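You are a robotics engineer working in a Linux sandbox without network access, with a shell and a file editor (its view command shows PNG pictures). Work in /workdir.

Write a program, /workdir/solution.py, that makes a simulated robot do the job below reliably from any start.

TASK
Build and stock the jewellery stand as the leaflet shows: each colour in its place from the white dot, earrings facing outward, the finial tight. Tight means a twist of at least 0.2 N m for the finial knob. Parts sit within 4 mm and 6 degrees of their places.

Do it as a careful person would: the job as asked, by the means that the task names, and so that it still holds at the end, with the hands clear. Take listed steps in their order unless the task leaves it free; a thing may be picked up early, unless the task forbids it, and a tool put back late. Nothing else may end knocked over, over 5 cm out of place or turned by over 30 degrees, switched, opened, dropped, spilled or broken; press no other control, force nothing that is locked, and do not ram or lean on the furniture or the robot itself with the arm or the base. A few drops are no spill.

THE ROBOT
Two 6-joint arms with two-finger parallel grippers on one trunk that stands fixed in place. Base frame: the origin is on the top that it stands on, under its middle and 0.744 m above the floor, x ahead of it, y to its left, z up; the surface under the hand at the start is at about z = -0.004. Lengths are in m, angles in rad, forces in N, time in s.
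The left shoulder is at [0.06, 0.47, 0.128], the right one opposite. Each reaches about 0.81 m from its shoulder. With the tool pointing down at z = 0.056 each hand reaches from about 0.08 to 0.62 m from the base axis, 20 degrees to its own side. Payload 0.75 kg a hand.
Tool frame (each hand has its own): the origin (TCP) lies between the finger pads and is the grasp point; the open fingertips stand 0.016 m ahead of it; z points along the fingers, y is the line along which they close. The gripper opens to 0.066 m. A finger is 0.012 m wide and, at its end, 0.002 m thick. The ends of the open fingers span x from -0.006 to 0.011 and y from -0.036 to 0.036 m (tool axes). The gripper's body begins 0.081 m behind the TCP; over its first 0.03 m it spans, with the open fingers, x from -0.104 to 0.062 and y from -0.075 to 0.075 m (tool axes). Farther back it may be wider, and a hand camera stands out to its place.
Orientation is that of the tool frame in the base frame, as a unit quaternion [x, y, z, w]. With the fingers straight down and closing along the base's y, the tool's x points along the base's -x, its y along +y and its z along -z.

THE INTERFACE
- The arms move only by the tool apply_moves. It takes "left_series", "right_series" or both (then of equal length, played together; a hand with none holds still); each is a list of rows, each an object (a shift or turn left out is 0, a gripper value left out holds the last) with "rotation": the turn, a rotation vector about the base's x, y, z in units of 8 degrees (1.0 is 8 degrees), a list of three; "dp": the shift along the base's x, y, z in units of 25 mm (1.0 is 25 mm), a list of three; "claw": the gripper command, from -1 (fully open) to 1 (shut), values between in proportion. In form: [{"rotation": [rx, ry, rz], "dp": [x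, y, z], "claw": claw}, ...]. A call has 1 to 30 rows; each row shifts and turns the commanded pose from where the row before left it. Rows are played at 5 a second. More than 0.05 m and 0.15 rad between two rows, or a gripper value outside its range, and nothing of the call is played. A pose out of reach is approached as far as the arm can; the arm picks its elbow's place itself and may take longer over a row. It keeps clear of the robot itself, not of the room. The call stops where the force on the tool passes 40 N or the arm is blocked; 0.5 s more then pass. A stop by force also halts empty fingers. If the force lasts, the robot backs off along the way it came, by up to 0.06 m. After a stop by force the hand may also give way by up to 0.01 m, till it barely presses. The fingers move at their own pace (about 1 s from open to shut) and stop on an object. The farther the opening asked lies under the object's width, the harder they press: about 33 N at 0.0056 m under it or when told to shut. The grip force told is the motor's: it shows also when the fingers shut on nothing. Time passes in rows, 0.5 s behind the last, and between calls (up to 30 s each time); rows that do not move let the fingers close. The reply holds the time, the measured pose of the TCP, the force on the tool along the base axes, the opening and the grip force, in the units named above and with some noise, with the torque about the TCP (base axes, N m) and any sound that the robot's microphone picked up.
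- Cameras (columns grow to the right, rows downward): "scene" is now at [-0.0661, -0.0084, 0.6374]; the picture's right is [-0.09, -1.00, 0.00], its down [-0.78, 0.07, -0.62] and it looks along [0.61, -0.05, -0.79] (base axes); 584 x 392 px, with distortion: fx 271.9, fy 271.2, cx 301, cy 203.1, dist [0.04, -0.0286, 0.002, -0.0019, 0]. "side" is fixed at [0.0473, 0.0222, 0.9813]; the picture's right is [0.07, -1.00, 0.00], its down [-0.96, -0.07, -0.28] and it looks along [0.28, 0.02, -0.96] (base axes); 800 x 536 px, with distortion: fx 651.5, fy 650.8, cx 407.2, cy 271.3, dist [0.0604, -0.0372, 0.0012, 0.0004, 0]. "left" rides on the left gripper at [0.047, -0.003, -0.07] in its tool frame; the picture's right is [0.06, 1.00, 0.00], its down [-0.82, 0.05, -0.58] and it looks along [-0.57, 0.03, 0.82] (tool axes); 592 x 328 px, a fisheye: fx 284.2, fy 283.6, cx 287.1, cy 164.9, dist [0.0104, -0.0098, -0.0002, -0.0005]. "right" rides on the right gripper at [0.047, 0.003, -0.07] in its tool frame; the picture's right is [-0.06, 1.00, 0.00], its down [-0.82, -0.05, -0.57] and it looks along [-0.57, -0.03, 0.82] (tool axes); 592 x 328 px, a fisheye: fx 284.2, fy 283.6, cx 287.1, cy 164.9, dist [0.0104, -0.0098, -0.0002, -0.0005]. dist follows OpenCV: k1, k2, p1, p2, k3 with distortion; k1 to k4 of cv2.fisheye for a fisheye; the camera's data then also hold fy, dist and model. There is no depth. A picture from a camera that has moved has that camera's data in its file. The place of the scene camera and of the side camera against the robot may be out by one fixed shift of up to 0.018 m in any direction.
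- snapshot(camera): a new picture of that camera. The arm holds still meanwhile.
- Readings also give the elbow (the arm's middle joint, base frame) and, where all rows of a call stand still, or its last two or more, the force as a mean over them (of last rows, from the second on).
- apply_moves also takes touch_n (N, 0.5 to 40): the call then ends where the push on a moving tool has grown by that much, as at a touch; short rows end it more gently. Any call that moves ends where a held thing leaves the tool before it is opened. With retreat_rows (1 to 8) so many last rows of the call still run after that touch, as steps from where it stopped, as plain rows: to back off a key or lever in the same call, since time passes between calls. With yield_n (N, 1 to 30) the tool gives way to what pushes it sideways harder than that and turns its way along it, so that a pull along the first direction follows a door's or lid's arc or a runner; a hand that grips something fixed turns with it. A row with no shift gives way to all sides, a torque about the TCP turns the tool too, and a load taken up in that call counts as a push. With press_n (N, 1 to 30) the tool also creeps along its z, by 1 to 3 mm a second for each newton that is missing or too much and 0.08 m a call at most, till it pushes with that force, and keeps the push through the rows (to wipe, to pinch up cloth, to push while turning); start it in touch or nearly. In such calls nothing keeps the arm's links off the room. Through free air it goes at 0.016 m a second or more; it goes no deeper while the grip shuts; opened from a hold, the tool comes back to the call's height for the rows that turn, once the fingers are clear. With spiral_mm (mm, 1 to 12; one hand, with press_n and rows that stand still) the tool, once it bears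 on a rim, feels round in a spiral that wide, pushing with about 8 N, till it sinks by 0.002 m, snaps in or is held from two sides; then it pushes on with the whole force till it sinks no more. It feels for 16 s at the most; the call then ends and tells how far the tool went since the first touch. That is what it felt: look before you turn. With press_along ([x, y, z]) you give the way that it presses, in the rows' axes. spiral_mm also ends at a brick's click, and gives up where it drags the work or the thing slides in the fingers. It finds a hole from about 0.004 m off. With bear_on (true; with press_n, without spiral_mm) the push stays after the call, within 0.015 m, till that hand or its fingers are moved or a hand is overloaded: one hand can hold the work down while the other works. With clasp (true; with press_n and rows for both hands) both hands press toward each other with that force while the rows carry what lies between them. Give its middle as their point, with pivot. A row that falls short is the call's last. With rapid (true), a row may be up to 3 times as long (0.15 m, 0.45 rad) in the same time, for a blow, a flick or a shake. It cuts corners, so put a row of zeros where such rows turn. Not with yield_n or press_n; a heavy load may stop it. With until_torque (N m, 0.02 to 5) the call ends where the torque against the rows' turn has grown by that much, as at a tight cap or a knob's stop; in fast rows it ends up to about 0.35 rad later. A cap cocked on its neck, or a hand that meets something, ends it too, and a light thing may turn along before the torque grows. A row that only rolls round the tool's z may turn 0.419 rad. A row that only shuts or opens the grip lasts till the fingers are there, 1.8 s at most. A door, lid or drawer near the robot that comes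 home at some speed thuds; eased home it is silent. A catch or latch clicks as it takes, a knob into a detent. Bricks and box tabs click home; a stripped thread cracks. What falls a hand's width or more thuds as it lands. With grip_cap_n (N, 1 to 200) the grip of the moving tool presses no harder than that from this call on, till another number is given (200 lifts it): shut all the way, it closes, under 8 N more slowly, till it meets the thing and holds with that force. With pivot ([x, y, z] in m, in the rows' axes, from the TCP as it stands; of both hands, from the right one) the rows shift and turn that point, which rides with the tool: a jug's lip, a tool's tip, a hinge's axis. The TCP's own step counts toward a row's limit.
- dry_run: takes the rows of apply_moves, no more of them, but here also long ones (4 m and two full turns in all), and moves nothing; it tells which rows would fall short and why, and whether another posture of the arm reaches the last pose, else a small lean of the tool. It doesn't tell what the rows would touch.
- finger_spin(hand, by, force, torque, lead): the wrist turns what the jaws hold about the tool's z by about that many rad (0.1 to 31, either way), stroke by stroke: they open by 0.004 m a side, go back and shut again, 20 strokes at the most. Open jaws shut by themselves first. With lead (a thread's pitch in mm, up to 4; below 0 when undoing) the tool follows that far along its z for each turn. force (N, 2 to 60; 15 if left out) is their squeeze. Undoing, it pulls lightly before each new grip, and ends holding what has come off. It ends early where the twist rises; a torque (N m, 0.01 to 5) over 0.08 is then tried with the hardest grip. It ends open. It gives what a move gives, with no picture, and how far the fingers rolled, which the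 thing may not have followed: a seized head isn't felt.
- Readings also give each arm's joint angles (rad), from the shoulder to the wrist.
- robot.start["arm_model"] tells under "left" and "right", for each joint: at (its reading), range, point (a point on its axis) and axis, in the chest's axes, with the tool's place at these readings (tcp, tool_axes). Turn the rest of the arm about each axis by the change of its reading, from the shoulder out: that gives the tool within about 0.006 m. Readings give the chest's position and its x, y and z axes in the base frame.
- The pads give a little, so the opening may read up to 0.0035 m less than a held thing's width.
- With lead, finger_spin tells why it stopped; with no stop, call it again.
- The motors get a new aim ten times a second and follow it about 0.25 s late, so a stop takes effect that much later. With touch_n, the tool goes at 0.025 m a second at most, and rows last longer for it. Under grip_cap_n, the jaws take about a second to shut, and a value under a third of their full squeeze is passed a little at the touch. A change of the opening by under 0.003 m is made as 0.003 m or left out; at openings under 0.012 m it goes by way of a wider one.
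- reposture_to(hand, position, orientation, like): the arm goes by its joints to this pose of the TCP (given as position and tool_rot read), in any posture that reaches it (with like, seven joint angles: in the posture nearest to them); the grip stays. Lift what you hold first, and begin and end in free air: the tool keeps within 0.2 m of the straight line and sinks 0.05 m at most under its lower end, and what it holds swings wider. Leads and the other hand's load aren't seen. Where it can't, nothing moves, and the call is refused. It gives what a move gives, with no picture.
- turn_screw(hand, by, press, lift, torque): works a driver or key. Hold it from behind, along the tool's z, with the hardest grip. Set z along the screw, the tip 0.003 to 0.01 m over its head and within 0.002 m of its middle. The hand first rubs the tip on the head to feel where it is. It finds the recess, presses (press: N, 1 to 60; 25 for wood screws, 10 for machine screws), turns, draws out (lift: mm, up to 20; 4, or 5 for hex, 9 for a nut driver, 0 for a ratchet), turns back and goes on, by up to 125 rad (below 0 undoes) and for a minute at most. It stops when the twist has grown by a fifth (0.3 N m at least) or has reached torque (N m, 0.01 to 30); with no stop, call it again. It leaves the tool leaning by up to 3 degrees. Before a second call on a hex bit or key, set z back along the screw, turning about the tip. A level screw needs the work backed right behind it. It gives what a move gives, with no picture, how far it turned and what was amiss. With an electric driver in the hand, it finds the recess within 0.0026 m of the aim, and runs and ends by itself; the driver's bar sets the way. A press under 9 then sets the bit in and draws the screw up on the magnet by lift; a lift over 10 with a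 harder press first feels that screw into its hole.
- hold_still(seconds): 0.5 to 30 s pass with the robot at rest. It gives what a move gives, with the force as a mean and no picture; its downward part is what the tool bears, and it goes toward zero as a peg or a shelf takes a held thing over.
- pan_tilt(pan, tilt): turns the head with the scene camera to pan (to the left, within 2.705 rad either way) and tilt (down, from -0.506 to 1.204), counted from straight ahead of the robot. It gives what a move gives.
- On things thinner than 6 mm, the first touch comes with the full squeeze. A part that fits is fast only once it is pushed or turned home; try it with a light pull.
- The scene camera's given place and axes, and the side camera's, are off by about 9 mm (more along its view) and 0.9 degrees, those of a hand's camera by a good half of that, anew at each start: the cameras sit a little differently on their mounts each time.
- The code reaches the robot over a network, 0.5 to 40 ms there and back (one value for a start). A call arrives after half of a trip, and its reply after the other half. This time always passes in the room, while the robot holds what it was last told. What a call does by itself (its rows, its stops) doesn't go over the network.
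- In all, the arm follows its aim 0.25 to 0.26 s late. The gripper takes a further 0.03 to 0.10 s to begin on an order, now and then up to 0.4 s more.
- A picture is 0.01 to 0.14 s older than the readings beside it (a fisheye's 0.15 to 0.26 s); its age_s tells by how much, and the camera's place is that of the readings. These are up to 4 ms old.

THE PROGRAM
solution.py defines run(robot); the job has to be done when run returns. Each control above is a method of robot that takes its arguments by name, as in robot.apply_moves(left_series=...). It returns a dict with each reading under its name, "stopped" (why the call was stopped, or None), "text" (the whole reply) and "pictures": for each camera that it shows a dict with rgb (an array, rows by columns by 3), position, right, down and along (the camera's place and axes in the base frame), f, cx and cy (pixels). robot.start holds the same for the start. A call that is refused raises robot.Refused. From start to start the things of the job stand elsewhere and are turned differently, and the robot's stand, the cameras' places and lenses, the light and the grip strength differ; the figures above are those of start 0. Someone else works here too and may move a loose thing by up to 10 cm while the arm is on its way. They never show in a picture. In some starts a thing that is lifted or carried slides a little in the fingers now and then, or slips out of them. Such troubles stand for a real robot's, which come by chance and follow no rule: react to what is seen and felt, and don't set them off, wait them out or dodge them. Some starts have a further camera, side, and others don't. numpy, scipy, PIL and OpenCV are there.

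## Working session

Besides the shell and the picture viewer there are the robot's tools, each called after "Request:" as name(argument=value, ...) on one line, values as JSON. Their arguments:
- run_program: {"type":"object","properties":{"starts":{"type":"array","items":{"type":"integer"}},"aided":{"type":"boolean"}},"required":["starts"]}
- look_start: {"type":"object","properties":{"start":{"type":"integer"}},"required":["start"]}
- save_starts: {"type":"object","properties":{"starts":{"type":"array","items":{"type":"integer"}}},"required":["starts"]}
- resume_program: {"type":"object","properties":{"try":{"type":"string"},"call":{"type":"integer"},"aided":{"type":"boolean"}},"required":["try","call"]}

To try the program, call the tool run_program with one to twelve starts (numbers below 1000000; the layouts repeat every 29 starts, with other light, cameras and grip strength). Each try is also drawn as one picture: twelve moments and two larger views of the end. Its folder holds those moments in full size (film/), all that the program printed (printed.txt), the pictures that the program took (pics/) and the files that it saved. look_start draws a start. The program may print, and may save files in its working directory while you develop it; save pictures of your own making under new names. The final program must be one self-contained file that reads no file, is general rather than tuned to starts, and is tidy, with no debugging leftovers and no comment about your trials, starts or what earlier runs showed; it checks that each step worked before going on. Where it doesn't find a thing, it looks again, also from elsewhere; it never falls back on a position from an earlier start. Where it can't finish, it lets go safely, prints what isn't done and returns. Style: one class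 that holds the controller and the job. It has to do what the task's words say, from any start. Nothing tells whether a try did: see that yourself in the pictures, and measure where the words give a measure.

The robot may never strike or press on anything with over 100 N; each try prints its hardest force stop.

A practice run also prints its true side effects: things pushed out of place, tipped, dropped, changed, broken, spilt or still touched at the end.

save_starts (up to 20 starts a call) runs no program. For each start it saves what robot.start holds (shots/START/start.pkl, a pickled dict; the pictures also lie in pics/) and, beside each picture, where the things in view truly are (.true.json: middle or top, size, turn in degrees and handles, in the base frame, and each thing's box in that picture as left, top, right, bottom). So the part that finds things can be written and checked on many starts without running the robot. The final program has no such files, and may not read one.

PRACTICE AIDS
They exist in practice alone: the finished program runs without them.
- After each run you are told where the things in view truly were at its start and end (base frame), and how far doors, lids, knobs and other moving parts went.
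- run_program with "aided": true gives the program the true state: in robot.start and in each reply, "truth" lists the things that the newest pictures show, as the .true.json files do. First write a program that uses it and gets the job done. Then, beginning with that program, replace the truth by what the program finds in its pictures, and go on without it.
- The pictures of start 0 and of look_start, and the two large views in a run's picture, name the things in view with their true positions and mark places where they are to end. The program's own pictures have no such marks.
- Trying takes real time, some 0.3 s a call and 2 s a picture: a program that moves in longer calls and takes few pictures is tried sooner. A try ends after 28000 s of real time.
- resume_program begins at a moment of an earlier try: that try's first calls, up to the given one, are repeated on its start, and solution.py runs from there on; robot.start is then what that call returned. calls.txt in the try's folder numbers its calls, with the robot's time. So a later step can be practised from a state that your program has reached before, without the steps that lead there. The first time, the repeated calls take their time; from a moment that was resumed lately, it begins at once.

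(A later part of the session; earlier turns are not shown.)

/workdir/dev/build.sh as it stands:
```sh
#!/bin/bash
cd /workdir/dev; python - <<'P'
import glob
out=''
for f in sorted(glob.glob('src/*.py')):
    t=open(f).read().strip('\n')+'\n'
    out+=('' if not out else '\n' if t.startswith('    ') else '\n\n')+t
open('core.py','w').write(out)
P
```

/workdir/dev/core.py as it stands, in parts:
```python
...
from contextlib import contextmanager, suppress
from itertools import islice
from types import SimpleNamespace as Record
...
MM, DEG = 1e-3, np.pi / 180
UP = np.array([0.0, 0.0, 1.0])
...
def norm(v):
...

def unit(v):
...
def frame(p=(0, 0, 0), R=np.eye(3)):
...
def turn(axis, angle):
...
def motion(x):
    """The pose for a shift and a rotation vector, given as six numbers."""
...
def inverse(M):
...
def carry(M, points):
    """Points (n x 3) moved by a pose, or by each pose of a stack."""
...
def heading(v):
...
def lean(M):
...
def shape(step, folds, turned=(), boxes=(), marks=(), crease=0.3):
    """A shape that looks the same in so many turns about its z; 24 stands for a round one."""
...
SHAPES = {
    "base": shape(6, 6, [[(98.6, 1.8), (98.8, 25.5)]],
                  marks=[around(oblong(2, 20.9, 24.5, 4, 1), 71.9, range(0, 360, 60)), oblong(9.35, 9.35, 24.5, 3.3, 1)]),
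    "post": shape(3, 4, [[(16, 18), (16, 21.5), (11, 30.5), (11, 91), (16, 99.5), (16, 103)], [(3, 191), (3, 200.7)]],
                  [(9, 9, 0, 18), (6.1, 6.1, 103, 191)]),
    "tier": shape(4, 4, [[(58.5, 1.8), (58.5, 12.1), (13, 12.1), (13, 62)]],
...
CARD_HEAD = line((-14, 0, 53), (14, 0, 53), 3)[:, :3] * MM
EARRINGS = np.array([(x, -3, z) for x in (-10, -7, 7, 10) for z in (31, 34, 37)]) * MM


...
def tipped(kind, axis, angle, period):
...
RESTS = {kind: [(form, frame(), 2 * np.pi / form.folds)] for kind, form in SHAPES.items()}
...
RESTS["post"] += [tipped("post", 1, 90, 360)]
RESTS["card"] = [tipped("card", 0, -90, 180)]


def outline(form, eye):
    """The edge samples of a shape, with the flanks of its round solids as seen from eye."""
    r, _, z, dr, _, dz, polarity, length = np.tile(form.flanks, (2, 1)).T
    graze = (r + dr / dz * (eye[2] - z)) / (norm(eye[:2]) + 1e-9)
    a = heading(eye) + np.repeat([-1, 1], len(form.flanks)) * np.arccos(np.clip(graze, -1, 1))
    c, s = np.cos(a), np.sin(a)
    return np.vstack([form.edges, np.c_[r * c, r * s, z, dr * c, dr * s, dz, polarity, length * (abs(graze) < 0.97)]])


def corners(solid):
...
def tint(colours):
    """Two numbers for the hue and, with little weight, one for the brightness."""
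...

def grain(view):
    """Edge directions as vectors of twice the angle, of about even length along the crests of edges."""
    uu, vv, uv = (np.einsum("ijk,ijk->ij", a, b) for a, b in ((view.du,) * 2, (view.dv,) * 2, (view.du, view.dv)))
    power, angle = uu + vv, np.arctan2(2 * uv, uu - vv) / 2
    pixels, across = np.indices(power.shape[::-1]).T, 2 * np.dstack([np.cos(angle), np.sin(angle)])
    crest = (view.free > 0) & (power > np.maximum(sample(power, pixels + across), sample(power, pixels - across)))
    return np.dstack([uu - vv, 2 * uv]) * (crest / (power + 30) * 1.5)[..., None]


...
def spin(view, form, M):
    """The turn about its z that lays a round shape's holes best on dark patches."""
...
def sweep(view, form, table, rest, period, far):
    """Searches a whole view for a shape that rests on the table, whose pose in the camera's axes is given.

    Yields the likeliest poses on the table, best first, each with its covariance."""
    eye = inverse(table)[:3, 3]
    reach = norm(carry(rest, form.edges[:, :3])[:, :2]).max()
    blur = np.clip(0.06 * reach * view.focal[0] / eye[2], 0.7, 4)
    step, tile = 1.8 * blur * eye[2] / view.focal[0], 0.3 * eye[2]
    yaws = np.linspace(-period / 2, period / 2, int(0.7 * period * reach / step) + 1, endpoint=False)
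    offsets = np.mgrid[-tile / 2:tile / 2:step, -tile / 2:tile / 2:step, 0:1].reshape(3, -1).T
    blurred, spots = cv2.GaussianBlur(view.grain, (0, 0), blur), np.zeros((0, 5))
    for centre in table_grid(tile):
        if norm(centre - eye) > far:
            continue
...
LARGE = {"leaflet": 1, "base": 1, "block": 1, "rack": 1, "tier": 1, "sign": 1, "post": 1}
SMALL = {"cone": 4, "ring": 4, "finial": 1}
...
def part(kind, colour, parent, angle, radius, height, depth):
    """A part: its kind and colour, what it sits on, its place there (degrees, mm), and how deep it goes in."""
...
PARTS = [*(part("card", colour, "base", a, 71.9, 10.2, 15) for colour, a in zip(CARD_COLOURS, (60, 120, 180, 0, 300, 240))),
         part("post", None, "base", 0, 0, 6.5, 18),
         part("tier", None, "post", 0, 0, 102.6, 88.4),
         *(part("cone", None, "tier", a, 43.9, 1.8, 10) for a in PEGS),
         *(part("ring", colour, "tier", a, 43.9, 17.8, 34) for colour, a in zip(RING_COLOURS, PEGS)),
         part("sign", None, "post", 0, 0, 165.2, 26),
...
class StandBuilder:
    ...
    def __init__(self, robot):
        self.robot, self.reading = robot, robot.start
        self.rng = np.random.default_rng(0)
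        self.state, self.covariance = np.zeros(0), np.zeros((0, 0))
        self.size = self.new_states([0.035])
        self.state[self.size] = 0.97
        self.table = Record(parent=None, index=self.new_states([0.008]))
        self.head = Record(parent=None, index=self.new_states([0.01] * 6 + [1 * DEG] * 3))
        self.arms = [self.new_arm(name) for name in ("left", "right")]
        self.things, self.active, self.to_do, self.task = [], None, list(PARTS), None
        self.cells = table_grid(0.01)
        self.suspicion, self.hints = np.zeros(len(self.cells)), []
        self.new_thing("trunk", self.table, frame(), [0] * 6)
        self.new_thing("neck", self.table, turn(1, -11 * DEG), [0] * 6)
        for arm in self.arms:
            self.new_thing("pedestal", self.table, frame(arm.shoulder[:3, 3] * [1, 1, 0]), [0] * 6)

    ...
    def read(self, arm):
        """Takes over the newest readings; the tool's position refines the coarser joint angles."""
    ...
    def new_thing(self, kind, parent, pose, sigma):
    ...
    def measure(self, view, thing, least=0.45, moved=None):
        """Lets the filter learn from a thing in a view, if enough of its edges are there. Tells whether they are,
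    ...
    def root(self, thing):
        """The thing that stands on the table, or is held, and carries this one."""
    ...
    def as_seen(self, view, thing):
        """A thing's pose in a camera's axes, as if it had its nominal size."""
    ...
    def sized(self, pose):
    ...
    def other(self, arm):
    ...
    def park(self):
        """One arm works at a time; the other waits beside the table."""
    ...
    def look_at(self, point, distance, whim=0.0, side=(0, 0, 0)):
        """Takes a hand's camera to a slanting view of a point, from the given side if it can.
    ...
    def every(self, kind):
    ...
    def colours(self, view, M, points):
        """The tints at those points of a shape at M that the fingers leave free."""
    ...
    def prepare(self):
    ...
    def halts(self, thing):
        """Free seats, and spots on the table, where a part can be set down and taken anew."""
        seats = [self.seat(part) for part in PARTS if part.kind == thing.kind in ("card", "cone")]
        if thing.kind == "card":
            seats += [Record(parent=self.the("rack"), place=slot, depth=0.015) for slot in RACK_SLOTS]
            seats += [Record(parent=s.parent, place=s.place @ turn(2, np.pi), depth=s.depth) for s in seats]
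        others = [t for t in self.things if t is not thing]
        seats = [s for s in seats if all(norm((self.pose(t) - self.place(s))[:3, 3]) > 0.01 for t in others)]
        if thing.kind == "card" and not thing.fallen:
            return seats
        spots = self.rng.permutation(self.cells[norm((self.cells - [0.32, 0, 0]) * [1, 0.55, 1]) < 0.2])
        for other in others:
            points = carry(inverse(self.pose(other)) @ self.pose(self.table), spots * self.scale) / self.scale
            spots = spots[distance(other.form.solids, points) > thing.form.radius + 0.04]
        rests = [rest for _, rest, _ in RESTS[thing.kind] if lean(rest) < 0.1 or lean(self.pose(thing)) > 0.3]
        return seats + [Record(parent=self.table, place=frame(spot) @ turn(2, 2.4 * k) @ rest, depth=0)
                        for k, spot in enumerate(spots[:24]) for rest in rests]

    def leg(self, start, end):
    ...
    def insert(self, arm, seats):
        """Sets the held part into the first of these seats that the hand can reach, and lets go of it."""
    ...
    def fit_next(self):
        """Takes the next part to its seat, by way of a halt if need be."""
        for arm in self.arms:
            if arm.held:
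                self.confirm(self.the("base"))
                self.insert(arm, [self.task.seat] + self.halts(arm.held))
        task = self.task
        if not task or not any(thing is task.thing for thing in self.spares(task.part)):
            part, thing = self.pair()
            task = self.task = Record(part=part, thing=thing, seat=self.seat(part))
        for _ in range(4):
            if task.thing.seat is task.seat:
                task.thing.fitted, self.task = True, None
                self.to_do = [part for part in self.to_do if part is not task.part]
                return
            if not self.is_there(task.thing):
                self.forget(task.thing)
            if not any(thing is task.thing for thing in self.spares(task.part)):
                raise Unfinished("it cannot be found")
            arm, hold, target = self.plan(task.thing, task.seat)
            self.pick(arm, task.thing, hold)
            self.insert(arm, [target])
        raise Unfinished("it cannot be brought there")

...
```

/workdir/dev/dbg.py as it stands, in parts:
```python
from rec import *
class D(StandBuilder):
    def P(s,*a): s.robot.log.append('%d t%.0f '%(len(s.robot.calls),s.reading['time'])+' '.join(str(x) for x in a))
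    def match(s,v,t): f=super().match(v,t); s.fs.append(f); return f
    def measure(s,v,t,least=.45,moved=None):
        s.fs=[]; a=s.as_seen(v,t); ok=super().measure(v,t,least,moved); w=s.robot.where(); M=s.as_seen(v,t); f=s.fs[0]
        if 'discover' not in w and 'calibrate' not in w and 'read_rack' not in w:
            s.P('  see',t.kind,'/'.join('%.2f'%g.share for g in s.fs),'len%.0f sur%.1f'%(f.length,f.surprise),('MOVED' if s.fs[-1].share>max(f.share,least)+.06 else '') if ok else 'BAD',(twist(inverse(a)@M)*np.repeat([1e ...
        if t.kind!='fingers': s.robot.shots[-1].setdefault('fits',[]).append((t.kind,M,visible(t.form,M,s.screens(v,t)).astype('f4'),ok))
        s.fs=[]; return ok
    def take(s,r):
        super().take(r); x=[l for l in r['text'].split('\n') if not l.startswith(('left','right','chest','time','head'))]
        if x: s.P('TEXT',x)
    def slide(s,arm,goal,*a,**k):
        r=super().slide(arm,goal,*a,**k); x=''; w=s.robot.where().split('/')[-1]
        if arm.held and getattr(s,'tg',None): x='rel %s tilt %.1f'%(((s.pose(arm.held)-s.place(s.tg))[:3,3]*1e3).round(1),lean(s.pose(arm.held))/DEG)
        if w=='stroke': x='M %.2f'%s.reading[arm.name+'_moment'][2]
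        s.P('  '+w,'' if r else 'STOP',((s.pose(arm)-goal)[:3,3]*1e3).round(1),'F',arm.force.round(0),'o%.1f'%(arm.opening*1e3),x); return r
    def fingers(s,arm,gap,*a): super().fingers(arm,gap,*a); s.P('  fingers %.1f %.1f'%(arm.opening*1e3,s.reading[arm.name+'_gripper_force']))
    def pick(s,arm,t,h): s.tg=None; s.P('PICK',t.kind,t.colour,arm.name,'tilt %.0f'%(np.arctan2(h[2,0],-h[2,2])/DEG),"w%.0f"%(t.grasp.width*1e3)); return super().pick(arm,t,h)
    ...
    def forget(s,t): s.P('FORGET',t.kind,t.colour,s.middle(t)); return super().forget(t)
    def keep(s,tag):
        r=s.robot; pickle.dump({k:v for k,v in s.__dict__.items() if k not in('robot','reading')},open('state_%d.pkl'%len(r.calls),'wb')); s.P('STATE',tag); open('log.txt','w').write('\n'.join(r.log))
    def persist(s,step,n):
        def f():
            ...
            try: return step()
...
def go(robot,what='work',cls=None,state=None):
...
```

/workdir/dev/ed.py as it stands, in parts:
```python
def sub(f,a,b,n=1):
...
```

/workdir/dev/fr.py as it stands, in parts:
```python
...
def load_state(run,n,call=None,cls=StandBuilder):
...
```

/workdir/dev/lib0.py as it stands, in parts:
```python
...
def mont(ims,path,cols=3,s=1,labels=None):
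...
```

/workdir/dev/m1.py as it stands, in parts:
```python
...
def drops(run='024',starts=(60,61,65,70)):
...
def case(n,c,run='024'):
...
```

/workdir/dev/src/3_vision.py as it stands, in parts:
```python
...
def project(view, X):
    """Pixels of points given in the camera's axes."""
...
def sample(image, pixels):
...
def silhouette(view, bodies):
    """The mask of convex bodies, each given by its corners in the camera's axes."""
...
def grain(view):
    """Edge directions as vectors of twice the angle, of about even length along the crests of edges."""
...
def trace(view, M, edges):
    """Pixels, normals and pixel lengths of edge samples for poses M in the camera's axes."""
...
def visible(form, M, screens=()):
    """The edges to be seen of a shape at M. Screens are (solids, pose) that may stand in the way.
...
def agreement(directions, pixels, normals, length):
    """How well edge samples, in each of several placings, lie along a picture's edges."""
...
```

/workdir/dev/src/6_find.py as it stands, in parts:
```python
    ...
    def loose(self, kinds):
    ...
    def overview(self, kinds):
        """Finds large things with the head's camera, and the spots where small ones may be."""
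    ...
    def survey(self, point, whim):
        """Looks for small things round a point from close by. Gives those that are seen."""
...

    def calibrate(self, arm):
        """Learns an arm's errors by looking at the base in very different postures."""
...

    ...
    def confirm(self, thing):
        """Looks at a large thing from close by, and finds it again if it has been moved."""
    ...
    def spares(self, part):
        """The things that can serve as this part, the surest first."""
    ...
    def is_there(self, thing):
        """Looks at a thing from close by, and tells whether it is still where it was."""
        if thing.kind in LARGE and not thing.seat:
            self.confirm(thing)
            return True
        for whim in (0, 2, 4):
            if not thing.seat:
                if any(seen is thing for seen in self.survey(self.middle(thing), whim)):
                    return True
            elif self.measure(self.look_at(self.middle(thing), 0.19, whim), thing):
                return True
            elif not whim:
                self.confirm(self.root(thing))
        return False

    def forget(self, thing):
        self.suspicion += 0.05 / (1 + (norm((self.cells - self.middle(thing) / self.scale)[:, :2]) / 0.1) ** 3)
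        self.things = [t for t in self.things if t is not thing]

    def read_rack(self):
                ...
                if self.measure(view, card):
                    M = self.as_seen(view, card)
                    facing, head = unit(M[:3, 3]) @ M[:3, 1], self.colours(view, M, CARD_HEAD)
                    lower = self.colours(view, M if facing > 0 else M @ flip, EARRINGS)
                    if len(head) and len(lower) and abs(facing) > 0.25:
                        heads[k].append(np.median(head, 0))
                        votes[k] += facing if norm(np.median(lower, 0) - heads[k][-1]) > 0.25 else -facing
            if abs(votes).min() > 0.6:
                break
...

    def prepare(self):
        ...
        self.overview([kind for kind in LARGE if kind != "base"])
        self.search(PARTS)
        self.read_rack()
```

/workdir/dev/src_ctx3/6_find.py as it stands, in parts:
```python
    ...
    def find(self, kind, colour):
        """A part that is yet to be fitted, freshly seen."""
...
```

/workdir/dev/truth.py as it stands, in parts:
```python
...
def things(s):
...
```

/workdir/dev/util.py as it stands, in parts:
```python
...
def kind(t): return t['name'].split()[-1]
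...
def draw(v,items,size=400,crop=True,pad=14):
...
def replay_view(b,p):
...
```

```bash
cd /workdir/dev && cp -r src src_ctx5 && cat ed.py && cat >> src/3_vision.py <<'P'


def best_shift(views, form, pose, shifts):
    """The pose, shifted to where the shape lies best on the strange edges of all views, and its score there."""
    scores = np.zeros(len(shifts))
    for view in views:
        M = view.table @ pose
        edges = visible(form, M)
        pixels, normals, length = trace(view, M, edges[::1 + len(edges) // 50])
        moved = project(view, carry(view.table, pose[:3, 3] + pose[:3, 2] * form.height / 2 + shifts))
        moved = np.float32(moved - moved[len(moved) // 2])
        scores += agreement(view.blurred, np.float32(pixels) + moved[:, None], normals, length)
    return frame(shifts[scores.argmax()]) @ pose, scores.max() / len(views)


def tumble(views, form, places, rng):
    """Searches several views together for a shape that may lie anyhow, near one of the places."""
    density, poses = 1, []
    for view in views:
        busy = cv2.GaussianBlur(norm(view.grain), (0, 0), min(800 * form.radius, 25))
        density = density * (0.03 + sample(busy, project(view, carry(view.table, places))))
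    for _ in range(6):
        place = places[density.argmax()]
        density[abs(places - place).max(1) < 0.035] = 0
        turns = Rotation.from_quat(rng.normal(size=(int(8000 * max(form.height, 2 * form.radius)), 4)))
        poses += list(frame(place, turns.as_matrix()) @ frame(-form.edges[:, :3].mean(0)))
    for step, count, blur, keep in ((5 * MM, 5, 3, 60), (2 * MM, 3, 2, 20), (MM, 2, 1, 5), (MM / 2, 2, 0.7, 1)):
        for view in views:
            view.blurred = cv2.GaussianBlur(view.grain, (0, 0), blur)
        shifts = (np.indices([2 * count + 1] * 3).reshape(3, -1).T - count) * step
        ranked = sorted((best_shift(views, form, pose, shifts) for pose in poses), key=lambda result: -result[1])
        middle, swing = frame(UP * form.height / 2), step / max(form.height, 2 * form.radius)
        poses = [pose @ middle @ motion(np.r_[0, 0, 0, rng.normal(size=3) * 1.5 * swing * (k > 0)]) @ inverse(middle)
                 for pose, _ in ranked[:keep] for k in range(20)]
    return ranked[0]
P
python - <<'P'
from ed import sub
sub('6','''    def search(self, parts):''','''    def strange(self, view):
        """Takes the edges of known things out of a view."""
        known, view.table = np.zeros_like(view.free), self.as_seen(view, self.table)
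        for thing in self.things:
            M = self.as_seen(view, thing)
            edges = visible(thing.form, M)
            dashes = project(view, carry(M, edges[:, None, :3] + edges[:, None, 3:6] * [[-3 * MM], [3 * MM]]))
            cv2.polylines(known, dashes.round().astype(np.int32), False, 1, 4)
            if thing.kind not in ("base", "rack", "block", "tier"):
                known |= silhouette(view, [carry(M, corners(solid)) for solid in thing.form.solids])
        view.grain[known > 0] = 0
        return view

    def search(self, parts):''')
P
./build.sh; cat > m2.py <<'P'
from m1 import *
cv2.setNumThreads(1)
ims=[]; out=[]
for n,c,name in drops(starts=[int(a) for a in sys.argv[2:]]):
    b,V,S=case(n,c); k=name.split()[-1]; t0=time.time()
    if n in(60,61) and k=='tier': continue
    if not ims or n!=last: found=[]
    last=n
    for kk,M in found: b.new_thing(kk,b.table,b.pose(b.table)@b.sized(M),[0]*6)
    V=[b.strange(v) for v in V[:3]]
    places=np.mgrid[-.15:.151:.01,-.15:.151:.01,.015:.06:.01].reshape(3,-1).T+b.at*[1,1,0]/b.scale
    M,s=tumble(V,SHAPES[k],places,b.rng); found.append((k,M)); mid=carry(b.pose(b.table)@b.sized(M),[UP*SHAPES[k].height/2*b.scale])[0]
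    T=sorted([t for t in S[3]['truth'] if kind(t)==k],key=lambda t:norm(t['centre']-mid))
    print(n,c,k,'%.2f'%s,'tilt %.0f'%(lean(M)/DEG),(T[0]['tilt'],((mid-T[0]['centre'])*1e3).round()) if T else '','%.0fs'%(time.time()-t0),flush=True)
    ims.append(draw(V[0],[(V[0].table@M,visible(SHAPES[k],V[0].table@M))],200))
mont(ims,'/tmp/v/%s.png'%sys.argv[1],7)
P
(python m2.py a 60 61 > /tmp/a.txt 2>&1 & python m2.py b 65 70 > /tmp/b.txt 2>&1; wait); cat /tmp/a.txt /tmp/b.txt
```

```text
def sub(f,a,b,n=1):
    import glob
    f=glob.glob('/workdir/dev/src/'+f+'_*')[0]
    t=open(f).read(); assert a in t,(f,a); open(f,'w').write(t.replace(a,b) if n==0 else t.replace(a,b,n))
60 130 card 0.68 tilt 90 (90, array([ 3., -2.,  5.])) 14s
60 153 card 0.45 tilt 91 (2, array([ 56.,  18., -31.])) 14s
60 176 card 0.51 tilt 84 (93, array([ 2., -1.,  4.])) 14s
60 215 post 0.22 tilt 101 (103, array([ 6.,  3., -3.])) 52s
60 257 cone 0.51 tilt 1 (0, array([ 2., -1.,  1.])) 12s
60 291 sign 0.76 tilt 1 (0, array([ 2., -0.,  2.])) 21s
60 313 finial 0.50 tilt 1  9s
61 98 card 0.83 tilt 88 (90, array([-3., -1.,  1.])) 15s
61 120 card 0.58 tilt 88 (90, array([-1., -0., -1.])) 14s
61 142 card 0.56 tilt 90 (90, array([-2., -1.,  1.])) 15s
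61 165 card 0.76 tilt 89 (90, array([-2., -1.,  1.])) 15s
61 187 post 0.22 tilt 52 (90, array([96., 94., 17.])) 55s
61 236 cone 0.50 tilt 103 (103, array([-2., -0.,  0.])) 13s
61 273 finial 0.71 tilt 77  9s
65 100 card 0.72 tilt 59 (61, array([ 2., -0., -1.])) 14s
65 122 card 0.76 tilt 64 (115, array([ 1., -2.,  0.])) 14s
65 143 card 0.79 tilt 105 (104, array([ 1., -0., -0.])) 14s
65 164 card 0.70 tilt 88 (90, array([ 1., -0.,  1.])) 13s
65 186 post 0.37 tilt 90 (90, array([ 2., -1.,  0.])) 51s
65 208 tier 0.51 tilt 179 (0, array([  2.,  -1., -46.])) 28s
65 230 cone 0.51 tilt 1 (0, array([ 1., -1., -1.])) 13s
65 254 ring 0.72 tilt 88 (90, array([ 3., -0., -1.])) 7s
65 277 sign 0.91 tilt 0 (0, array([ 2., -1., -1.])) 22s
65 302 finial 0.31 tilt 146  9s
70 146 card 0.69 tilt 68 (69, array([ 1., -4., -1.])) 15s
70 170 card 0.86 tilt 90 (90, array([ 1., -4.,  0.])) 14s
70 196 card 0.74 tilt 72 (72, array([ 1., -4., -1.])) 14s
70 217 card 0.40 tilt 98 (90, array([ 2., -1., -1.])) 14s
70 238 post 0.34 tilt 92 (90, array([ 0., -2., -1.])) 54s
70 260 tier 0.80 tilt 180 (0, array([  1.,  -5., -46.])) 27s
70 282 cone 0.49 tilt 4 (0, array([-1., -2.,  0.])) 12s
70 310 sign 0.76 tilt 80 (79, array([ 1., -3., -2.])) 21s
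70 334 finial 0.35 tilt 169  9s
```

```bash
cd /workdir/dev && python -c "
import cv2,numpy as np
a=cv2.imread('/tmp/v/a.png');b=cv2.imread('/tmp/v/b.png');cv2.imwrite('/tmp/v/c.png',np.vstack([a,b]))"
```

```text
(no output)
```

View /tmp/v/c.png

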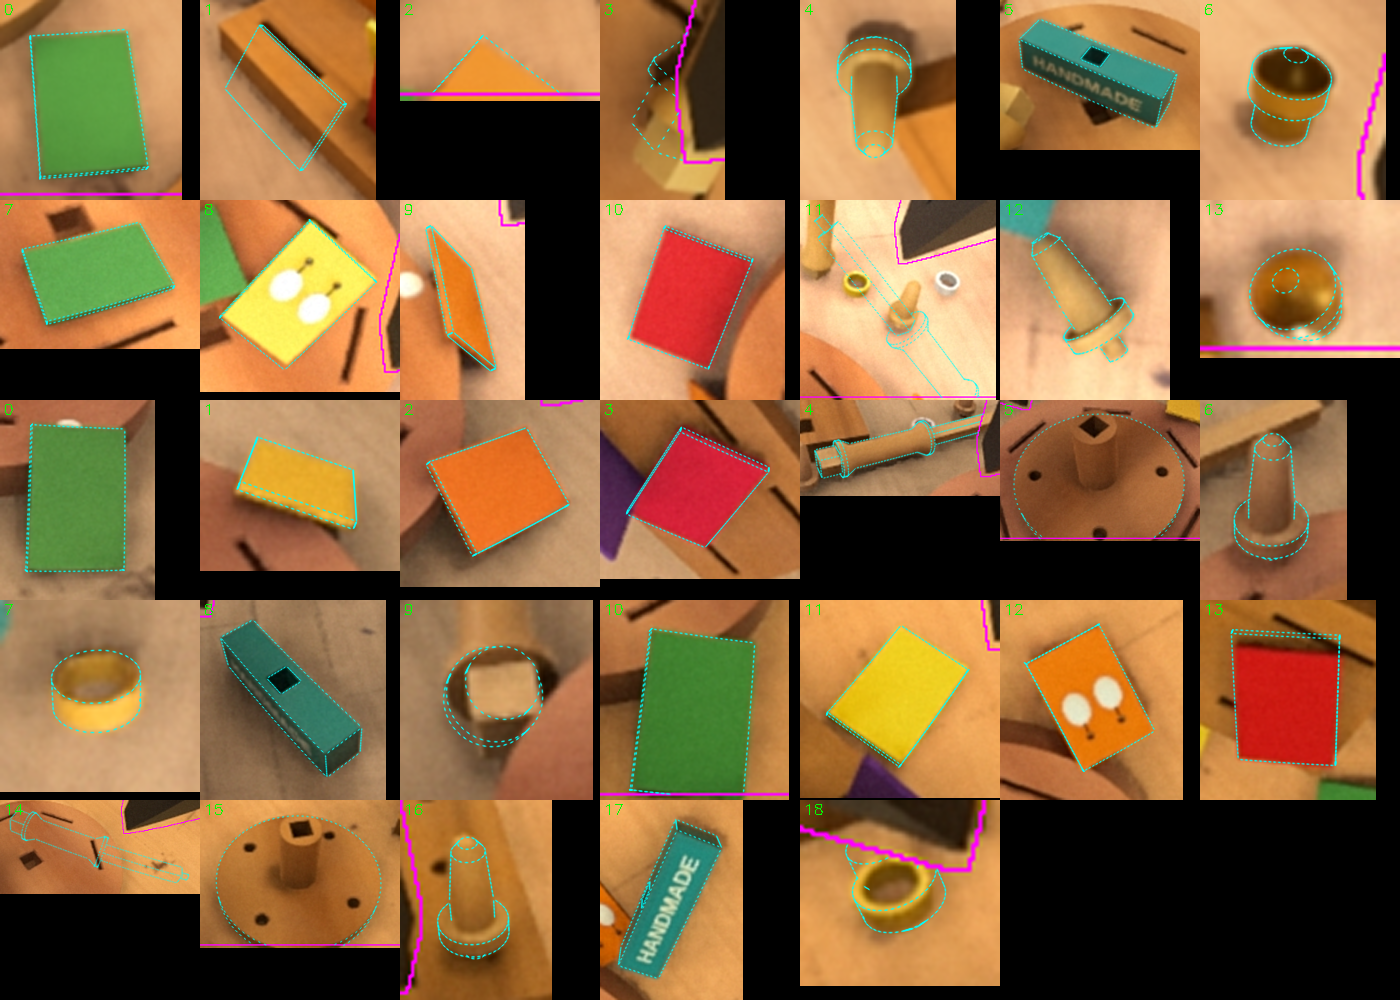

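```bash
cd /workdir/dev && cat > t.py <<'P'
from m1 import *
ims=[]; acc=[]
G=np.stack(np.broadcast_arrays(np.arange(-22,22,.25)[None],-2.5,np.arange(62,-2,-.25)[:,None]),-1)*MM
for run,n in (('024',60),('024',61),('024',65),('024',70),('023',34),('023',49)):
    b,d=load_state(run,n); S=[p for p in d['shots'] if 'read_rack/look' in p['tag']]
    v=replay_view(b,S[0])
    for t in b.every('card')[:5]:
        b.measure(v,t); M=b.as_seen(v,t); im=sample(v.colour,project(v,carry(M,G.reshape(-1,3))).reshape(G.shape[:2]+(2,))); ims.append(im.astype(np.uint8)[::2,::2].copy())
        e=norm(tint(im)-np.median(b.colours(v,M,CARD_HEAD),0)); acc.append(e/np.percentile(e[20:150,20:-20],95))
A=np.median(acc,0); print([(int(z),round(float(A[int((62-z)*4),[54,122]].mean()),2)) for z in range(16,54,2)]); print([(x,round(float(A[120,(x+22)*4]),2)) for x in range(0,20,2)])
mont(ims,'/tmp/v/b.png',15)
P
python t.py
```

```text
[(16, nan), (18, nan), (20, nan), (22, nan), (24, nan), (26, nan), (28, nan), (30, nan), (32, nan), (34, nan), (36, nan), (38, nan), (40, nan), (42, nan), (44, nan), (46, nan), (48, nan), (50, nan), (52, nan)]
[(0, nan), (2, nan), (4, nan), (6, nan), (8, nan), (10, nan), (12, nan), (14, nan), (16, nan), (18, nan)]
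numpy/_core/fromnumeric.py:3860: RuntimeWarning: Mean of empty slice.
  return _methods._mean(a, axis=axis, dtype=dtype,
numpy/_core/_methods.py:136: RuntimeWarning: invalid value encountered in divide
  ret = um.true_divide(
```

View /tmp/v/b.png

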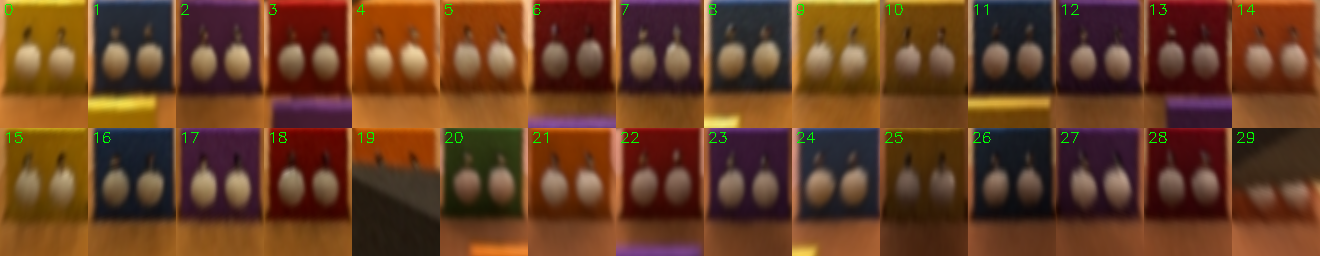

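```bash
cd /workdir/dev && python - <<'P'
from ed import sub
sub('2','''EARRINGS = np.array([(x, -3, z) for x in (-10, -7, 7, 10) for z in (31, 34, 37)]) * MM
''','''EARRINGS = np.array([(x, -2.5, z) for z in range(32, 48) for x in (-16.5, -8.5, 0, 8.5, 16.5)]) * MM
''')
sub('2','''RESTS["card"] = [tipped("card", 0, -90, 180)]
''','''RESTS["card"] = [tipped("card", 0, angle, 180) for angle in (-90, 90)]


def flips(form):
    """A shape's own pose, and that pose turned by half a turn about the z, x and y through its middle."""
    middle = frame(UP * form.height / 2)
    return middle @ np.array([frame()] + [turn(axis, np.pi) for axis in (2, 0, 1)]) @ inverse(middle)
''')
sub('3','''def grain(view):''','''def earrings(view, M):
    """How plainly a card at M shows earrings and their hooks on its upper half; below 0 where it is bare."""
    pixels = project(view, carry(M, EARRINGS)).reshape(-1, 5, 2)
    contrast = norm(np.array([1, -2, 2, -2, 1]) / 4 @ np.log(sample(view.colour, pixels) + 8)).mean()
    facing = unit(M[:3, 3]) @ M[:3, 1]
    return (1 - 0.3 / (contrast + 0.15)) * facing * (facing > 0.25) * (sample(view.free, pixels).mean() > 230)


def grain(view):''')
sub('3','''    scores = np.zeros(len(shifts))
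''','''    scores = -1.0 * (carry(pose, form.edges[:, :3])[:, 2].min() + shifts[:, 2] < -0.05 * form.height - 0.004)
''')
sub('3','''    for _ in range(6):
        place''','''    for _ in range(min(7, len(places))):
        place''')
sub('6','''        known, view.table = np.zeros_like(view.free), self.as_seen(view, self.table)
''','''        for thing in self.loose(("base", "rack", "block")):
            self.measure(view, thing, 0.5)
        known, view.table = np.zeros_like(view.free), self.as_seen(view, self.table)
''')
sub('6','''            if thing.kind not in ("base", "rack", "block", "tier"):''','''            if thing.kind in ("leaflet", "sign", *SMALL):''')
t=open('src/6_find.py').read()
i=t.index('    def search(self, parts):'); j=t.index('    def calibrate(')
t=t[:i]+'''    def rummage(self, part, point):
        """Looks round a point from three sides for a part that may lie anyhow, then round the likeliest find."""
        form, near = SHAPES[part.kind], norm((self.cells - point / self.scale)[:, :2])
        self.suspicion[near < 0.07] *= 0.2
        places = (self.cells[near < 0.17, None] + np.outer(np.arange(0.01, 0.17, 0.01), UP)).reshape(-1, 3)
        places = places[np.minimum(self.clearance(places, self.things), places[:, 2]) < 0.035]
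        for distance, start in ((0.28, 60), (0.17 + form.height / 2, 0)):
            sides = turn(2, (start + np.arange(3) * 120) * DEG)[:, :3, 0]
            views = [self.strange(self.look_at(point, distance, 1, side)) for side in sides]
            pose, score = tumble(views, form, places, self.rng)
            places = carry(pose, [form.edges[:, :3].mean(0)])
            point = carry(self.pose(self.table), places * self.scale)[0]
        if score > 0.36 - form.height / 2:
            self.note_fallen(part, pose, views)

    def note_fallen(self, part, pose, views):
        """Enters a part that lies anyhow, with its axes as nearly upright as its shape allows."""
        form = SHAPES[part.kind]
        if part.kind in ("card", "ring", "sign") and pose[2, 2] < 0:
            pose = pose @ flips(form)[2]
        if part.kind == "tier":
            pose = pose @ spin(views[0], form, views[0].table @ pose)
        elif form.folds > 2 and lean(pose) > 0.3:
            pose = pose @ turn(2, heading(pose[2]))
        thing = self.new_thing(part.kind, self.table, self.pose(self.table) @ self.sized(pose), [0.7] * 3 + [1.5] * 3)
        thing.colour, thing.evidence, thing.fallen = part.colour, np.inf, True
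        for view in views:
            self.measure(view, thing)

    def clearance(self, points, things):
        """How far points, given in the table's axes at nominal size, are from the nearest of some things."""
        points = carry(self.pose(self.table), points * self.scale)
        return np.min([distance(t.form.solids, carry(inverse(self.pose(t)), points) / self.scale) for t in things], 0)

    def search(self, parts):
        """Looks where a thing was lost, and at the likeliest spots, until there is one for each of these parts."""
        names = [part.name for part in parts]
        for attempt in range(30 if parts[0].kind in SMALL else 6):
            missing = [part for part in parts if len(self.spares(part)) < names.count(part.name)]
            if not missing:
                return
            kind, spot = missing[0].kind, self.cells[self.suspicion.argmax()] * self.scale + UP * 0.01
            with suppress(Unfinished):
                if self.lost is None or kind in SMALL and attempt % 3:
                    self.survey(spot, whim=0.5 + 0.1 * attempt)
                elif attempt == (6 if kind in SMALL else 1):
                    self.overview([kind] if kind in LARGE else [])
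                    self.suspect(self.lost)
                else:
                    self.rummage(missing[0], spot if attempt else self.lost)

'''+t[j:]
open('src/6_find.py','w').write(t)
sub('6','''        if thing.kind in LARGE and not thing.seat:
            self.confirm(thing)
            return True
        for whim in (0, 2, 4):
            if not thing.seat:
                if any(seen is thing for seen in self.survey(self.middle(thing), whim)):
                    return True
            elif self.measure(self.look_at(self.middle(thing), 0.19, whim), thing):
                return True
            elif not whim:
                self.confirm(self.root(thing))
        return False

    def forget(self, thing):
        self.suspicion += 0.05 / (1 + (norm((self.cells - self.middle(thing) / self.scale)[:, :2]) / 0.1) ** 3)
        self.things = [t for t in self.things if t is not thing]
''','''        standing = not thing.seat and not thing.fallen
        if standing and thing.kind in LARGE:
            with suppress(Unfinished):
                self.confirm(thing)
                return True
            return False
        for whim in (0, 2, 4):
            if standing:
                if any(seen is thing for seen in self.survey(self.middle(thing), whim)):
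                    return True
            elif self.measure(self.look_at(self.middle(thing), 0.19, whim), thing, 0.45 if thing.seat else 0.35):
                return True
            elif thing.seat and not whim:
                self.confirm(self.root(thing))
        return False

    def suspect(self, point):
        self.suspicion += 0.05 / (1 + (norm((self.cells - point / self.scale)[:, :2]) / 0.1) ** 3)

    def forget(self, thing):
        self.lost = self.middle(thing) * [1, 1, 0] + UP * 0.02
        self.suspect(self.lost)
        self.things = [t for t in self.things if t is not thing]

    def read_card(self, card):
        """Turns a fallen card's axes to where its earrings hang. One that lies face down tells only in a slot."""
        twins, votes = flips(card.form), 0
        for whim in range(3):
            view = self.look_at(self.middle(card), 0.17, whim, -self.pose(card)[:3, 1] * (2 if card.seat else 1 - whim))
            if self.measure(view, card):
                votes += np.array([earrings(view, M) for M in self.as_seen(view, card) @ twins])
        if np.argmax(votes):
            card.offset, card.seat = card.offset @ twins[np.argmax(votes)], copy(card.seat)
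''')
sub('6','''                    M = self.as_seen(view, card)
                    facing, head = unit(M[:3, 3]) @ M[:3, 1], self.colours(view, M, CARD_HEAD)
                    lower = self.colours(view, M if facing > 0 else M @ flip, EARRINGS)
                    if len(head) and len(lower) and abs(facing) > 0.25:
                        heads[k].append(np.median(head, 0))
                        votes[k] += facing if norm(np.median(lower, 0) - heads[k][-1]) > 0.25 else -facing
            if abs(votes).min() > 0.6:''','''                    M = self.as_seen(view, card)
                    vote, head = earrings(view, M) - earrings(view, M @ flip), self.colours(view, M, CARD_HEAD)
                    if vote and len(head):
                        heads[k].append(np.median(head, 0))
                        votes[k] += vote
            if attempt and abs(votes).min() > 0.25:''')
sub('6','self.search(PARTS)','self.search([part for part in PARTS if part.kind in SMALL])')
sub('1','from itertools','from copy import copy\nfrom itertools')
sub('4','self.suspicion, self.hints = np.zeros(len(self.cells)), []','self.suspicion, self.hints, self.lost = np.zeros(len(self.cells)), [], None')
sub('7','''        for other in others:
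            points = carry(inverse(self.pose(other)) @ self.pose(self.table), spots * self.scale) / self.scale
            spots = spots[distance(other.form.solids, points) > thing.form.radius + 0.04]
        rests = [rest for _, rest, _ in RESTS[thing.kind] if lean(rest) < 0.1 or lean(self.pose(thing)) > 0.3]
        return seats + [Record(parent=self.table, place=frame(spot) @ turn(2, 2.4 * k) @ rest, depth=0)
                        for k, spot in enumerate(spots[:24]) for rest in rests]
''','''        for _, rest, _ in RESTS[thing.kind]:
            if lean(rest) < 0.1 or lean(self.pose(thing)) > 0.3:
                free = spots[self.clearance(spots, others) > extent(thing.form, rest) + 0.04]
                seats += [Record(parent=self.table, place=frame(spot) @ turn(2, 2.4 * k) @ rest, depth=0)
                          for k, spot in enumerate(free[:24])]
        return seats
''')
sub('2','''def outline(''','''def extent(form, rest):
    """How far a resting shape reaches out over the table."""
    return norm(carry(rest, form.edges[:, :3])[:, :2]).max()


def outline(''')
sub('3','reach = norm(carry(rest, form.edges[:, :3])[:, :2]).max()','reach = extent(form, rest)')
sub('8','''        for _ in range(4):
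''','''        for _ in range(6):
            if task.thing.kind == "card" and task.thing.fallen:
                self.read_card(task.thing)
''')
P
./build.sh; cat > t.py <<'P'
from m1 import *
R=[]
for f in sorted(glob.glob('/workdir/runs/02[234]_start*')):
    run,n=f.split('/')[-1].split('_start')
    try: b,d=load_state(run,n)
    except Exception: continue
    tot=np.zeros(6); k=0
    for p in [p for p in d['shots'] if 'read_rack/look' in p['tag'] or 'calibrate' in p['tag'] or 'read_rack/confirm' in p['tag']]:
        v=replay_view(b,p); rr='read_rack/look' in p['tag']; k+=rr
        for i,t in enumerate(b.every('card')):
            M=b.as_seen(v,t)
            if norm(M[:3,3])<.36 and b.measure(v,t):
                M=b.as_seen(v,t); fa=unit(M[:3,3])@M[:3,1]; e=[earrings(v,A) for A in M@flips(t.form)]
                if rr: tot[i]+=e[0]-e[1]
                if e[0] or e[1]: R.append([fa,*(np.array(e)/abs(fa))])
    print(n,k,tot,end='; ')
R=np.array(R); F=R[R[:,0]>0]; B_=R[R[:,0]<0]
print(); print(len(F),np.percentile(F[:,1],[0,1,5,50,100]),np.percentile((F[:,1]-F[:,4])[F[:,4]!=0],[0,1,5,20,50,100])); print(len(B_),np.percentile(B_[:,2],[0,50,95,100]))
P
python t.py
```

```text
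32 3 [0.98 1.14 1.57 1.23 0.97 1.17]; 34 3 [0.81 0.89 1.31 0.9  1.2  0.85]; 37 4 [1.11 0.88 1.58 0.96 1.11 0.89]; 39 2 [0.8  0.52 0.85 1.08 0.8  0.54]; 49 3 [0.89 0.81 1.02 1.4  0.67 0.93]; 52 3 [0.74 0.51 1.14 1.49 1.15 0.95]; 56 3 [0.81 0.83 1.29 0.88 0.73 0.83]; 34 2 [0.86 0.69 0.94 0.67 0.83 0.65]; 37 3 [1.09 0.68 1.18 0.7  0.69 0.62]; 49 3 [0.63 1.27 1.09 1.43 0.81 1.01]; 56 4 [0.63 1.24 1.4  1.91 1.16 0.98]; 60 3 [1.03 0.52 1.06 1.48 1.09 0.  ]; 61 2 [0.8  1.05 0.81 0.95 0.78 0.  ]; 65 3 [0.98 1.33 1.07 1.46 1.   0.  ]; 70 3 [0.79 1.37 1.13 1.54 0.82 0.  ]; 
275 [0.33 0.54 0.71 0.81 0.89] [-0.18 -0.15 -0.08  0.03  0.09  0.59]
40 [-0.83 -0.37  0.23  0.49]
```

```bash
cd /workdir/dev && cat > t.py <<'P'
from m1 import *
R=[]
G=np.stack(np.broadcast_arrays(np.arange(-20,20.1,.5)[None],-2.5,np.arange(0,60.1,1)[:,None]),-1)*MM
for run,n in (('023',34),('023',37),('023',49),('023',56),('022',39),('022',52)):
    b,d=load_state(run,n,5000); c0=[int(l.split()[0]) for l in d['log'] if 'STATE post' in l][0]; c1=[int(l.split()[0]) for l in d['log'] if 'STATE finial' in l]+[9999]
    b,d=load_state(run,n,c0+100)
    for p in [p for p in d['shots'] if c0<p['call']<c1[0] and p['cam']!='scene' and 'insert' not in p['tag']]:
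        v=replay_view(b,p)
        for i,t in enumerate(b.every('card')):
            M=b.as_seen(v,t); fa=unit(M[:3,3])@M[:3,1]
            if norm(M[:3,3])<.3 and fa>.25 and b.measure(v,t):
                M=b.as_seen(v,t); px=project(v,carry(M,G.reshape(-1,3))).reshape(G.shape[:2]+(2,))
                if sample(v.free,px).min()>0: R.append((fa,norm(M[:3,3]),t.colour,sample(v.colour,px)))
pickle.dump(R,open('/tmp/faces.pkl','wb')); print(len(R))
mont([r[3][::-1].repeat(2,0).astype(np.uint8).copy() for r in R[::max(1,len(R)//48)][:48]],'/tmp/v/b.png',16)
P
python t.py
```

```text
28
```

View /tmp/v/b.png

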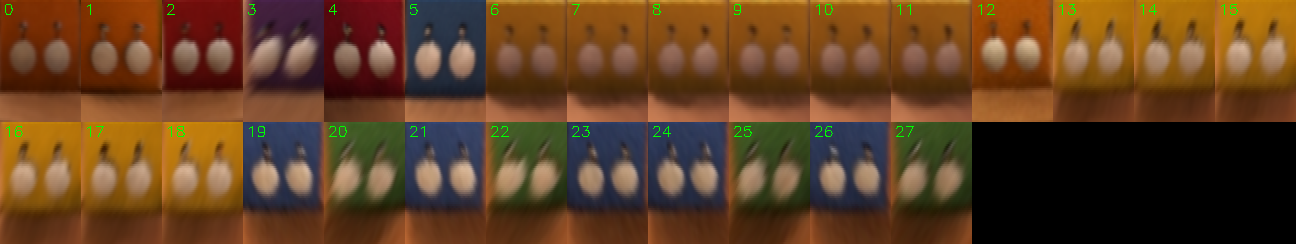

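```bash
cd /workdir/dev && python - <<'P'
from ed import sub
sub('2','''EARRINGS = np.array([(x, -2.5, z) for z in range(32, 48) for x in (-16.5, -8.5, 0, 8.5, 16.5)]) * MM
''','''EARRINGS = np.array([(x + aside, -2.5, z) for z in range(28, 37) for x in (-8.3, 8.3) for aside in (-8.3, 0, 8.3)]) * MM
HOOKS = np.array([(x + aside, -2.5, z) for z in range(42, 49) for x in (-9, -8, 8, 9) for aside in (-4, 0, 4)]) * MM
''')
t=open('src/3_vision.py').read(); i=t.index('def earrings'); j=t.index('def grain')
open('src/3_vision.py','w').write(t[:i]+'''def contrast(view, M, triples):
    """How much the middle points of triples on a card's face differ from their neighbours, and how squarely it is seen."""
    pixels, facing = project(view, carry(M, triples)).reshape(-1, 3, 2), unit(M[:3, 3]) @ M[:3, 1]
    seen = facing > 0.25 and sample(view.free, pixels).mean() > 245
    return norm(np.array([0.5, -1, 0.5]) @ np.log(sample(view.colour, pixels) + 8)).mean(), facing * seen


def earrings(view, M):
    """A vote on whether a card is the right way round at M: below 0 where its face is bare, highest where the
    hooks are at the top."""
    plain, weight = contrast(view, M, EARRINGS)
    return weight * (1 + contrast(view, M, HOOKS)[0] if plain > 0.25 else -1)


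'''+t[j:])
sub('6','if attempt and abs(votes).min() > 0.25:','if abs(votes).min() > 0.7:')
P
./build.sh; cat > t.py <<'P'
from m1 import *
R=[]
for run,n in (('023',34),('023',37),('023',49),('023',56),('022',39),('022',52)):
    b,d=load_state(run,n,5000); c0=[int(l.split()[0]) for l in d['log'] if 'STATE post' in l][0]; c1=[int(l.split()[0]) for l in d['log'] if 'STATE finial' in l]+[9999]
    b,d=load_state(run,n,c0+100)
    for p in [p for p in d['shots'] if c0<p['call']<c1[0] and p['cam']!='scene' and 'insert' not in p['tag']]:
        v=replay_view(b,p)
        for i,t in enumerate(b.every('card')):
            M=b.as_seen(v,t); fa=unit(M[:3,3])@M[:3,1]
            if norm(M[:3,3])<.3 and abs(fa)>.25 and b.measure(v,t):
                F=b.as_seen(v,t)@flips(t.form)
                if contrast(v,F[int(fa<0)],EARRINGS)[1]: R.append((fa,contrast(v,F[int(fa<0)],EARRINGS)[0],contrast(v,F[0],HOOKS)[0],contrast(v,F[3],HOOKS)[0]))
R=np.array(R); print(R[R[:,0]>0].T); print(np.percentile(R[R[:,0]<0,1],[50,80,90,95,100]),len(R))
P
python t.py
```

```text
[[0.83 0.6  0.64 0.8  0.55 0.28 0.53 0.5  0.59 0.5  0.74 0.74 0.73 0.73 0.74 0.74 0.52 0.53 0.81 0.31 0.35 0.35 0.35 0.35 0.35 0.35 0.35 0.38 0.26 0.37 0.37 0.37 0.25 0.37]
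 [1.9  2.14 2.22 2.41 1.39 1.28 2.63 1.9  1.07 1.95 1.21 1.2  1.2  1.21 1.16 1.18 1.84 1.83 1.87 1.42 1.59 1.72 1.69 1.6  1.64 1.69 1.62 1.61 1.57 1.66 1.69 1.6  1.52 1.67]
 [0.7  1.15 1.15 0.53 0.64 0.42 1.05 0.67 0.4  0.66 0.42 0.38 0.48 0.44 0.49 0.49 0.33 0.28 0.64 0.54 0.68 0.82 0.84 0.83 0.84 0.89 0.77 0.54 0.43 0.42 0.53 0.53 0.5  0.65]
 [0.05 0.05 0.06 0.13 0.05 0.05 0.15 0.04 0.04 0.4  0.05 0.04 0.05 0.03 0.05 0.03 0.04 0.07 0.09 0.12 0.19 0.07 0.07 0.09 0.11 0.08 0.08 0.14 0.13 0.08 0.07 0.08 0.13 0.05]]
[0.15 0.34 0.4  0.45 0.54] 54
```

```bash
cd /workdir/dev && python - <<'P'
from ed import sub
sub('3','if plain > 0.25 else','if plain > 0.45 else')
P
./build.sh; cat >> drop.py <<'P'
    def trial(s,ks,dropped=(),prep=True):
        if prep: s.prepare()
        for k in ks:
            s.to_do=[PARTS[k]]; s.task=None; s.drop=k in dropped
            try: s.persist(s.fit_next,6); print('OK',PARTS[k].name)
            except Unfinished:
                print('FAIL',PARTS[k].name)
                if any(a.held for a in s.arms): break
        s.park()
P
python - <<'P'
t=open('dbg.py').read()
t=t.replace("    def keep(s,tag):","""    def note_fallen(s,p,pose,V): s.P('FALLEN',p.name,pose[:3,3],'tilt %.0f'%(lean(pose)/DEG)); return super().note_fallen(p,pose,V)
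    def rummage(s,p,pt):
        def tum(*a): r=TUMBLE(*a); s.P('  tumble %.2f'%r[1],r[0][:3,3],'tilt %.0f'%(lean(r[0])/DEG),'#%d'%(len(s.robot.shots)-1)); return r
        core.tumble=tum; s.P('RUMMAGE',p.name,pt); return super().rummage(p,pt)
    def read_card(s,c): o=c.offset; super().read_card(c); s.P('READ',np.diag(inverse(o)@c.offset)[:3].round())
    def keep(s,tag):""").replace("class D(","TUMBLE=core.tumble\nclass D(").replace("and 'read_rack' not in w","and 'read_rack' not in w and 'strange' not in w")
open('dbg.py','w').write(t)
P
cat > ../solution.py <<'P'
import os; os.environ['OPENBLAS_NUM_THREADS']='1'
import sys; sys.path.insert(0,'/workdir/dev')
from drop import *
class X(Drop):
    def job(s): s.lost=s.at*[1,1,0]+UP*.02; s.trial([0],prep=False)
def run(robot): go(robot,'job',X,'024_start60/state_130.pkl')
P
```

```text
(no output)
```

Request:
resume_program(try="024_start60", call=130, aided=true)

```text
start 60: the program ran to its end; ended at 471 s after 64 calls; force stops 0; side effects: none; picture: runs/025_start60/film.png
truly, at the start (base frame, m): jewellery stand base middle [0.274, -0.031, 0.005], turned -92.0 degrees; stand post middle [0.356, 0.156, 0.088], turned 163.0 degrees; ring tier middle [0.377, 0.273, 0.022], turned 178.0 degrees; header sign middle [0.132, -0.215, 0.005], turned -50.0 degrees; ring cone middle [0.449, -0.246, 0.016], turned -127.0 degrees; resin ring middle [0.138, -0.325, -0.003], turned -31.0 degrees; ring cone middle [0.391, -0.328, 0.016], turned -110.0 degrees; resin ring middle [0.514, -0.262, -0.003], turned 121.0 degrees; ring cone middle [0.221, -0.255, 0.016], turned -20.0 degrees; resin ring middle [0.238, -0.435, -0.003], turned -2.0 degrees; ring cone middle [0.216, -0.305, 0.016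], turned 53.0 degrees; resin ring middle [0.238, -0.367, -0.003], turned 68.0 degrees; drop earring card middle [0.25, 0.247, 0.025], turned -79.0 degrees; drop earring card middle [0.218, 0.171, 0.025], turned -79.0 degrees; drop earring card middle [0.192, 0.306, 0.025], turned -79.0 degrees; drop earring card middle [0.263, 0.18, 0.025], turned -79.0 degrees
truly, at the end (base frame, m): jewellery stand base middle [0.204, -0.062, 0.005], turned -92.0 degrees; stand post middle [0.356, 0.156, 0.088], turned 163.0 degrees; ring tier middle [0.377, 0.273, 0.022], turned 178.0 degrees; header sign middle [0.132, -0.215, 0.005], turned -50.0 degrees; ring cone middle [0.449, -0.246, 0.016], turned -127.0 degrees; resin ring middle [0.138, -0.325, -0.003], turned -31.0 degrees; ring cone middle [0.391, -0.328, 0.016], turned -110.0 degrees; resin ring middle [0.514, -0.262, -0.003], turned 121.0 degrees; ring cone middle [0.221, -0.255, 0.016], turned -20.0 degrees; resin ring middle [0.238, -0.435, -0.003], turned -2.0 degrees; ring cone middle [0.216, -0.305, 0.016], turned 53.0 degrees; resin ring middle [0.238, -0.367, -0.003], turned 68.0 degrees; drop earring card middle [0.25, 0.247, 0.025], turned -79.0 degrees; drop earring card middle [0.218, 0.171, 0.025], turned -79.0 degrees; drop earring card middle [0.192, 0.306, 0.025], turned -79.0 degrees; drop earring card middle [0.251, 0.099, -0.005], turned -25.0 degrees
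green card: neither hand can bring it there; green card: neither hand can bring it there; green card: neither hand can bring it there; green card: neither hand can bring it there; green card: neither hand can bring it there; green card: neither hand can bring it there; FAIL green card
fitted 0 cpu 27
```

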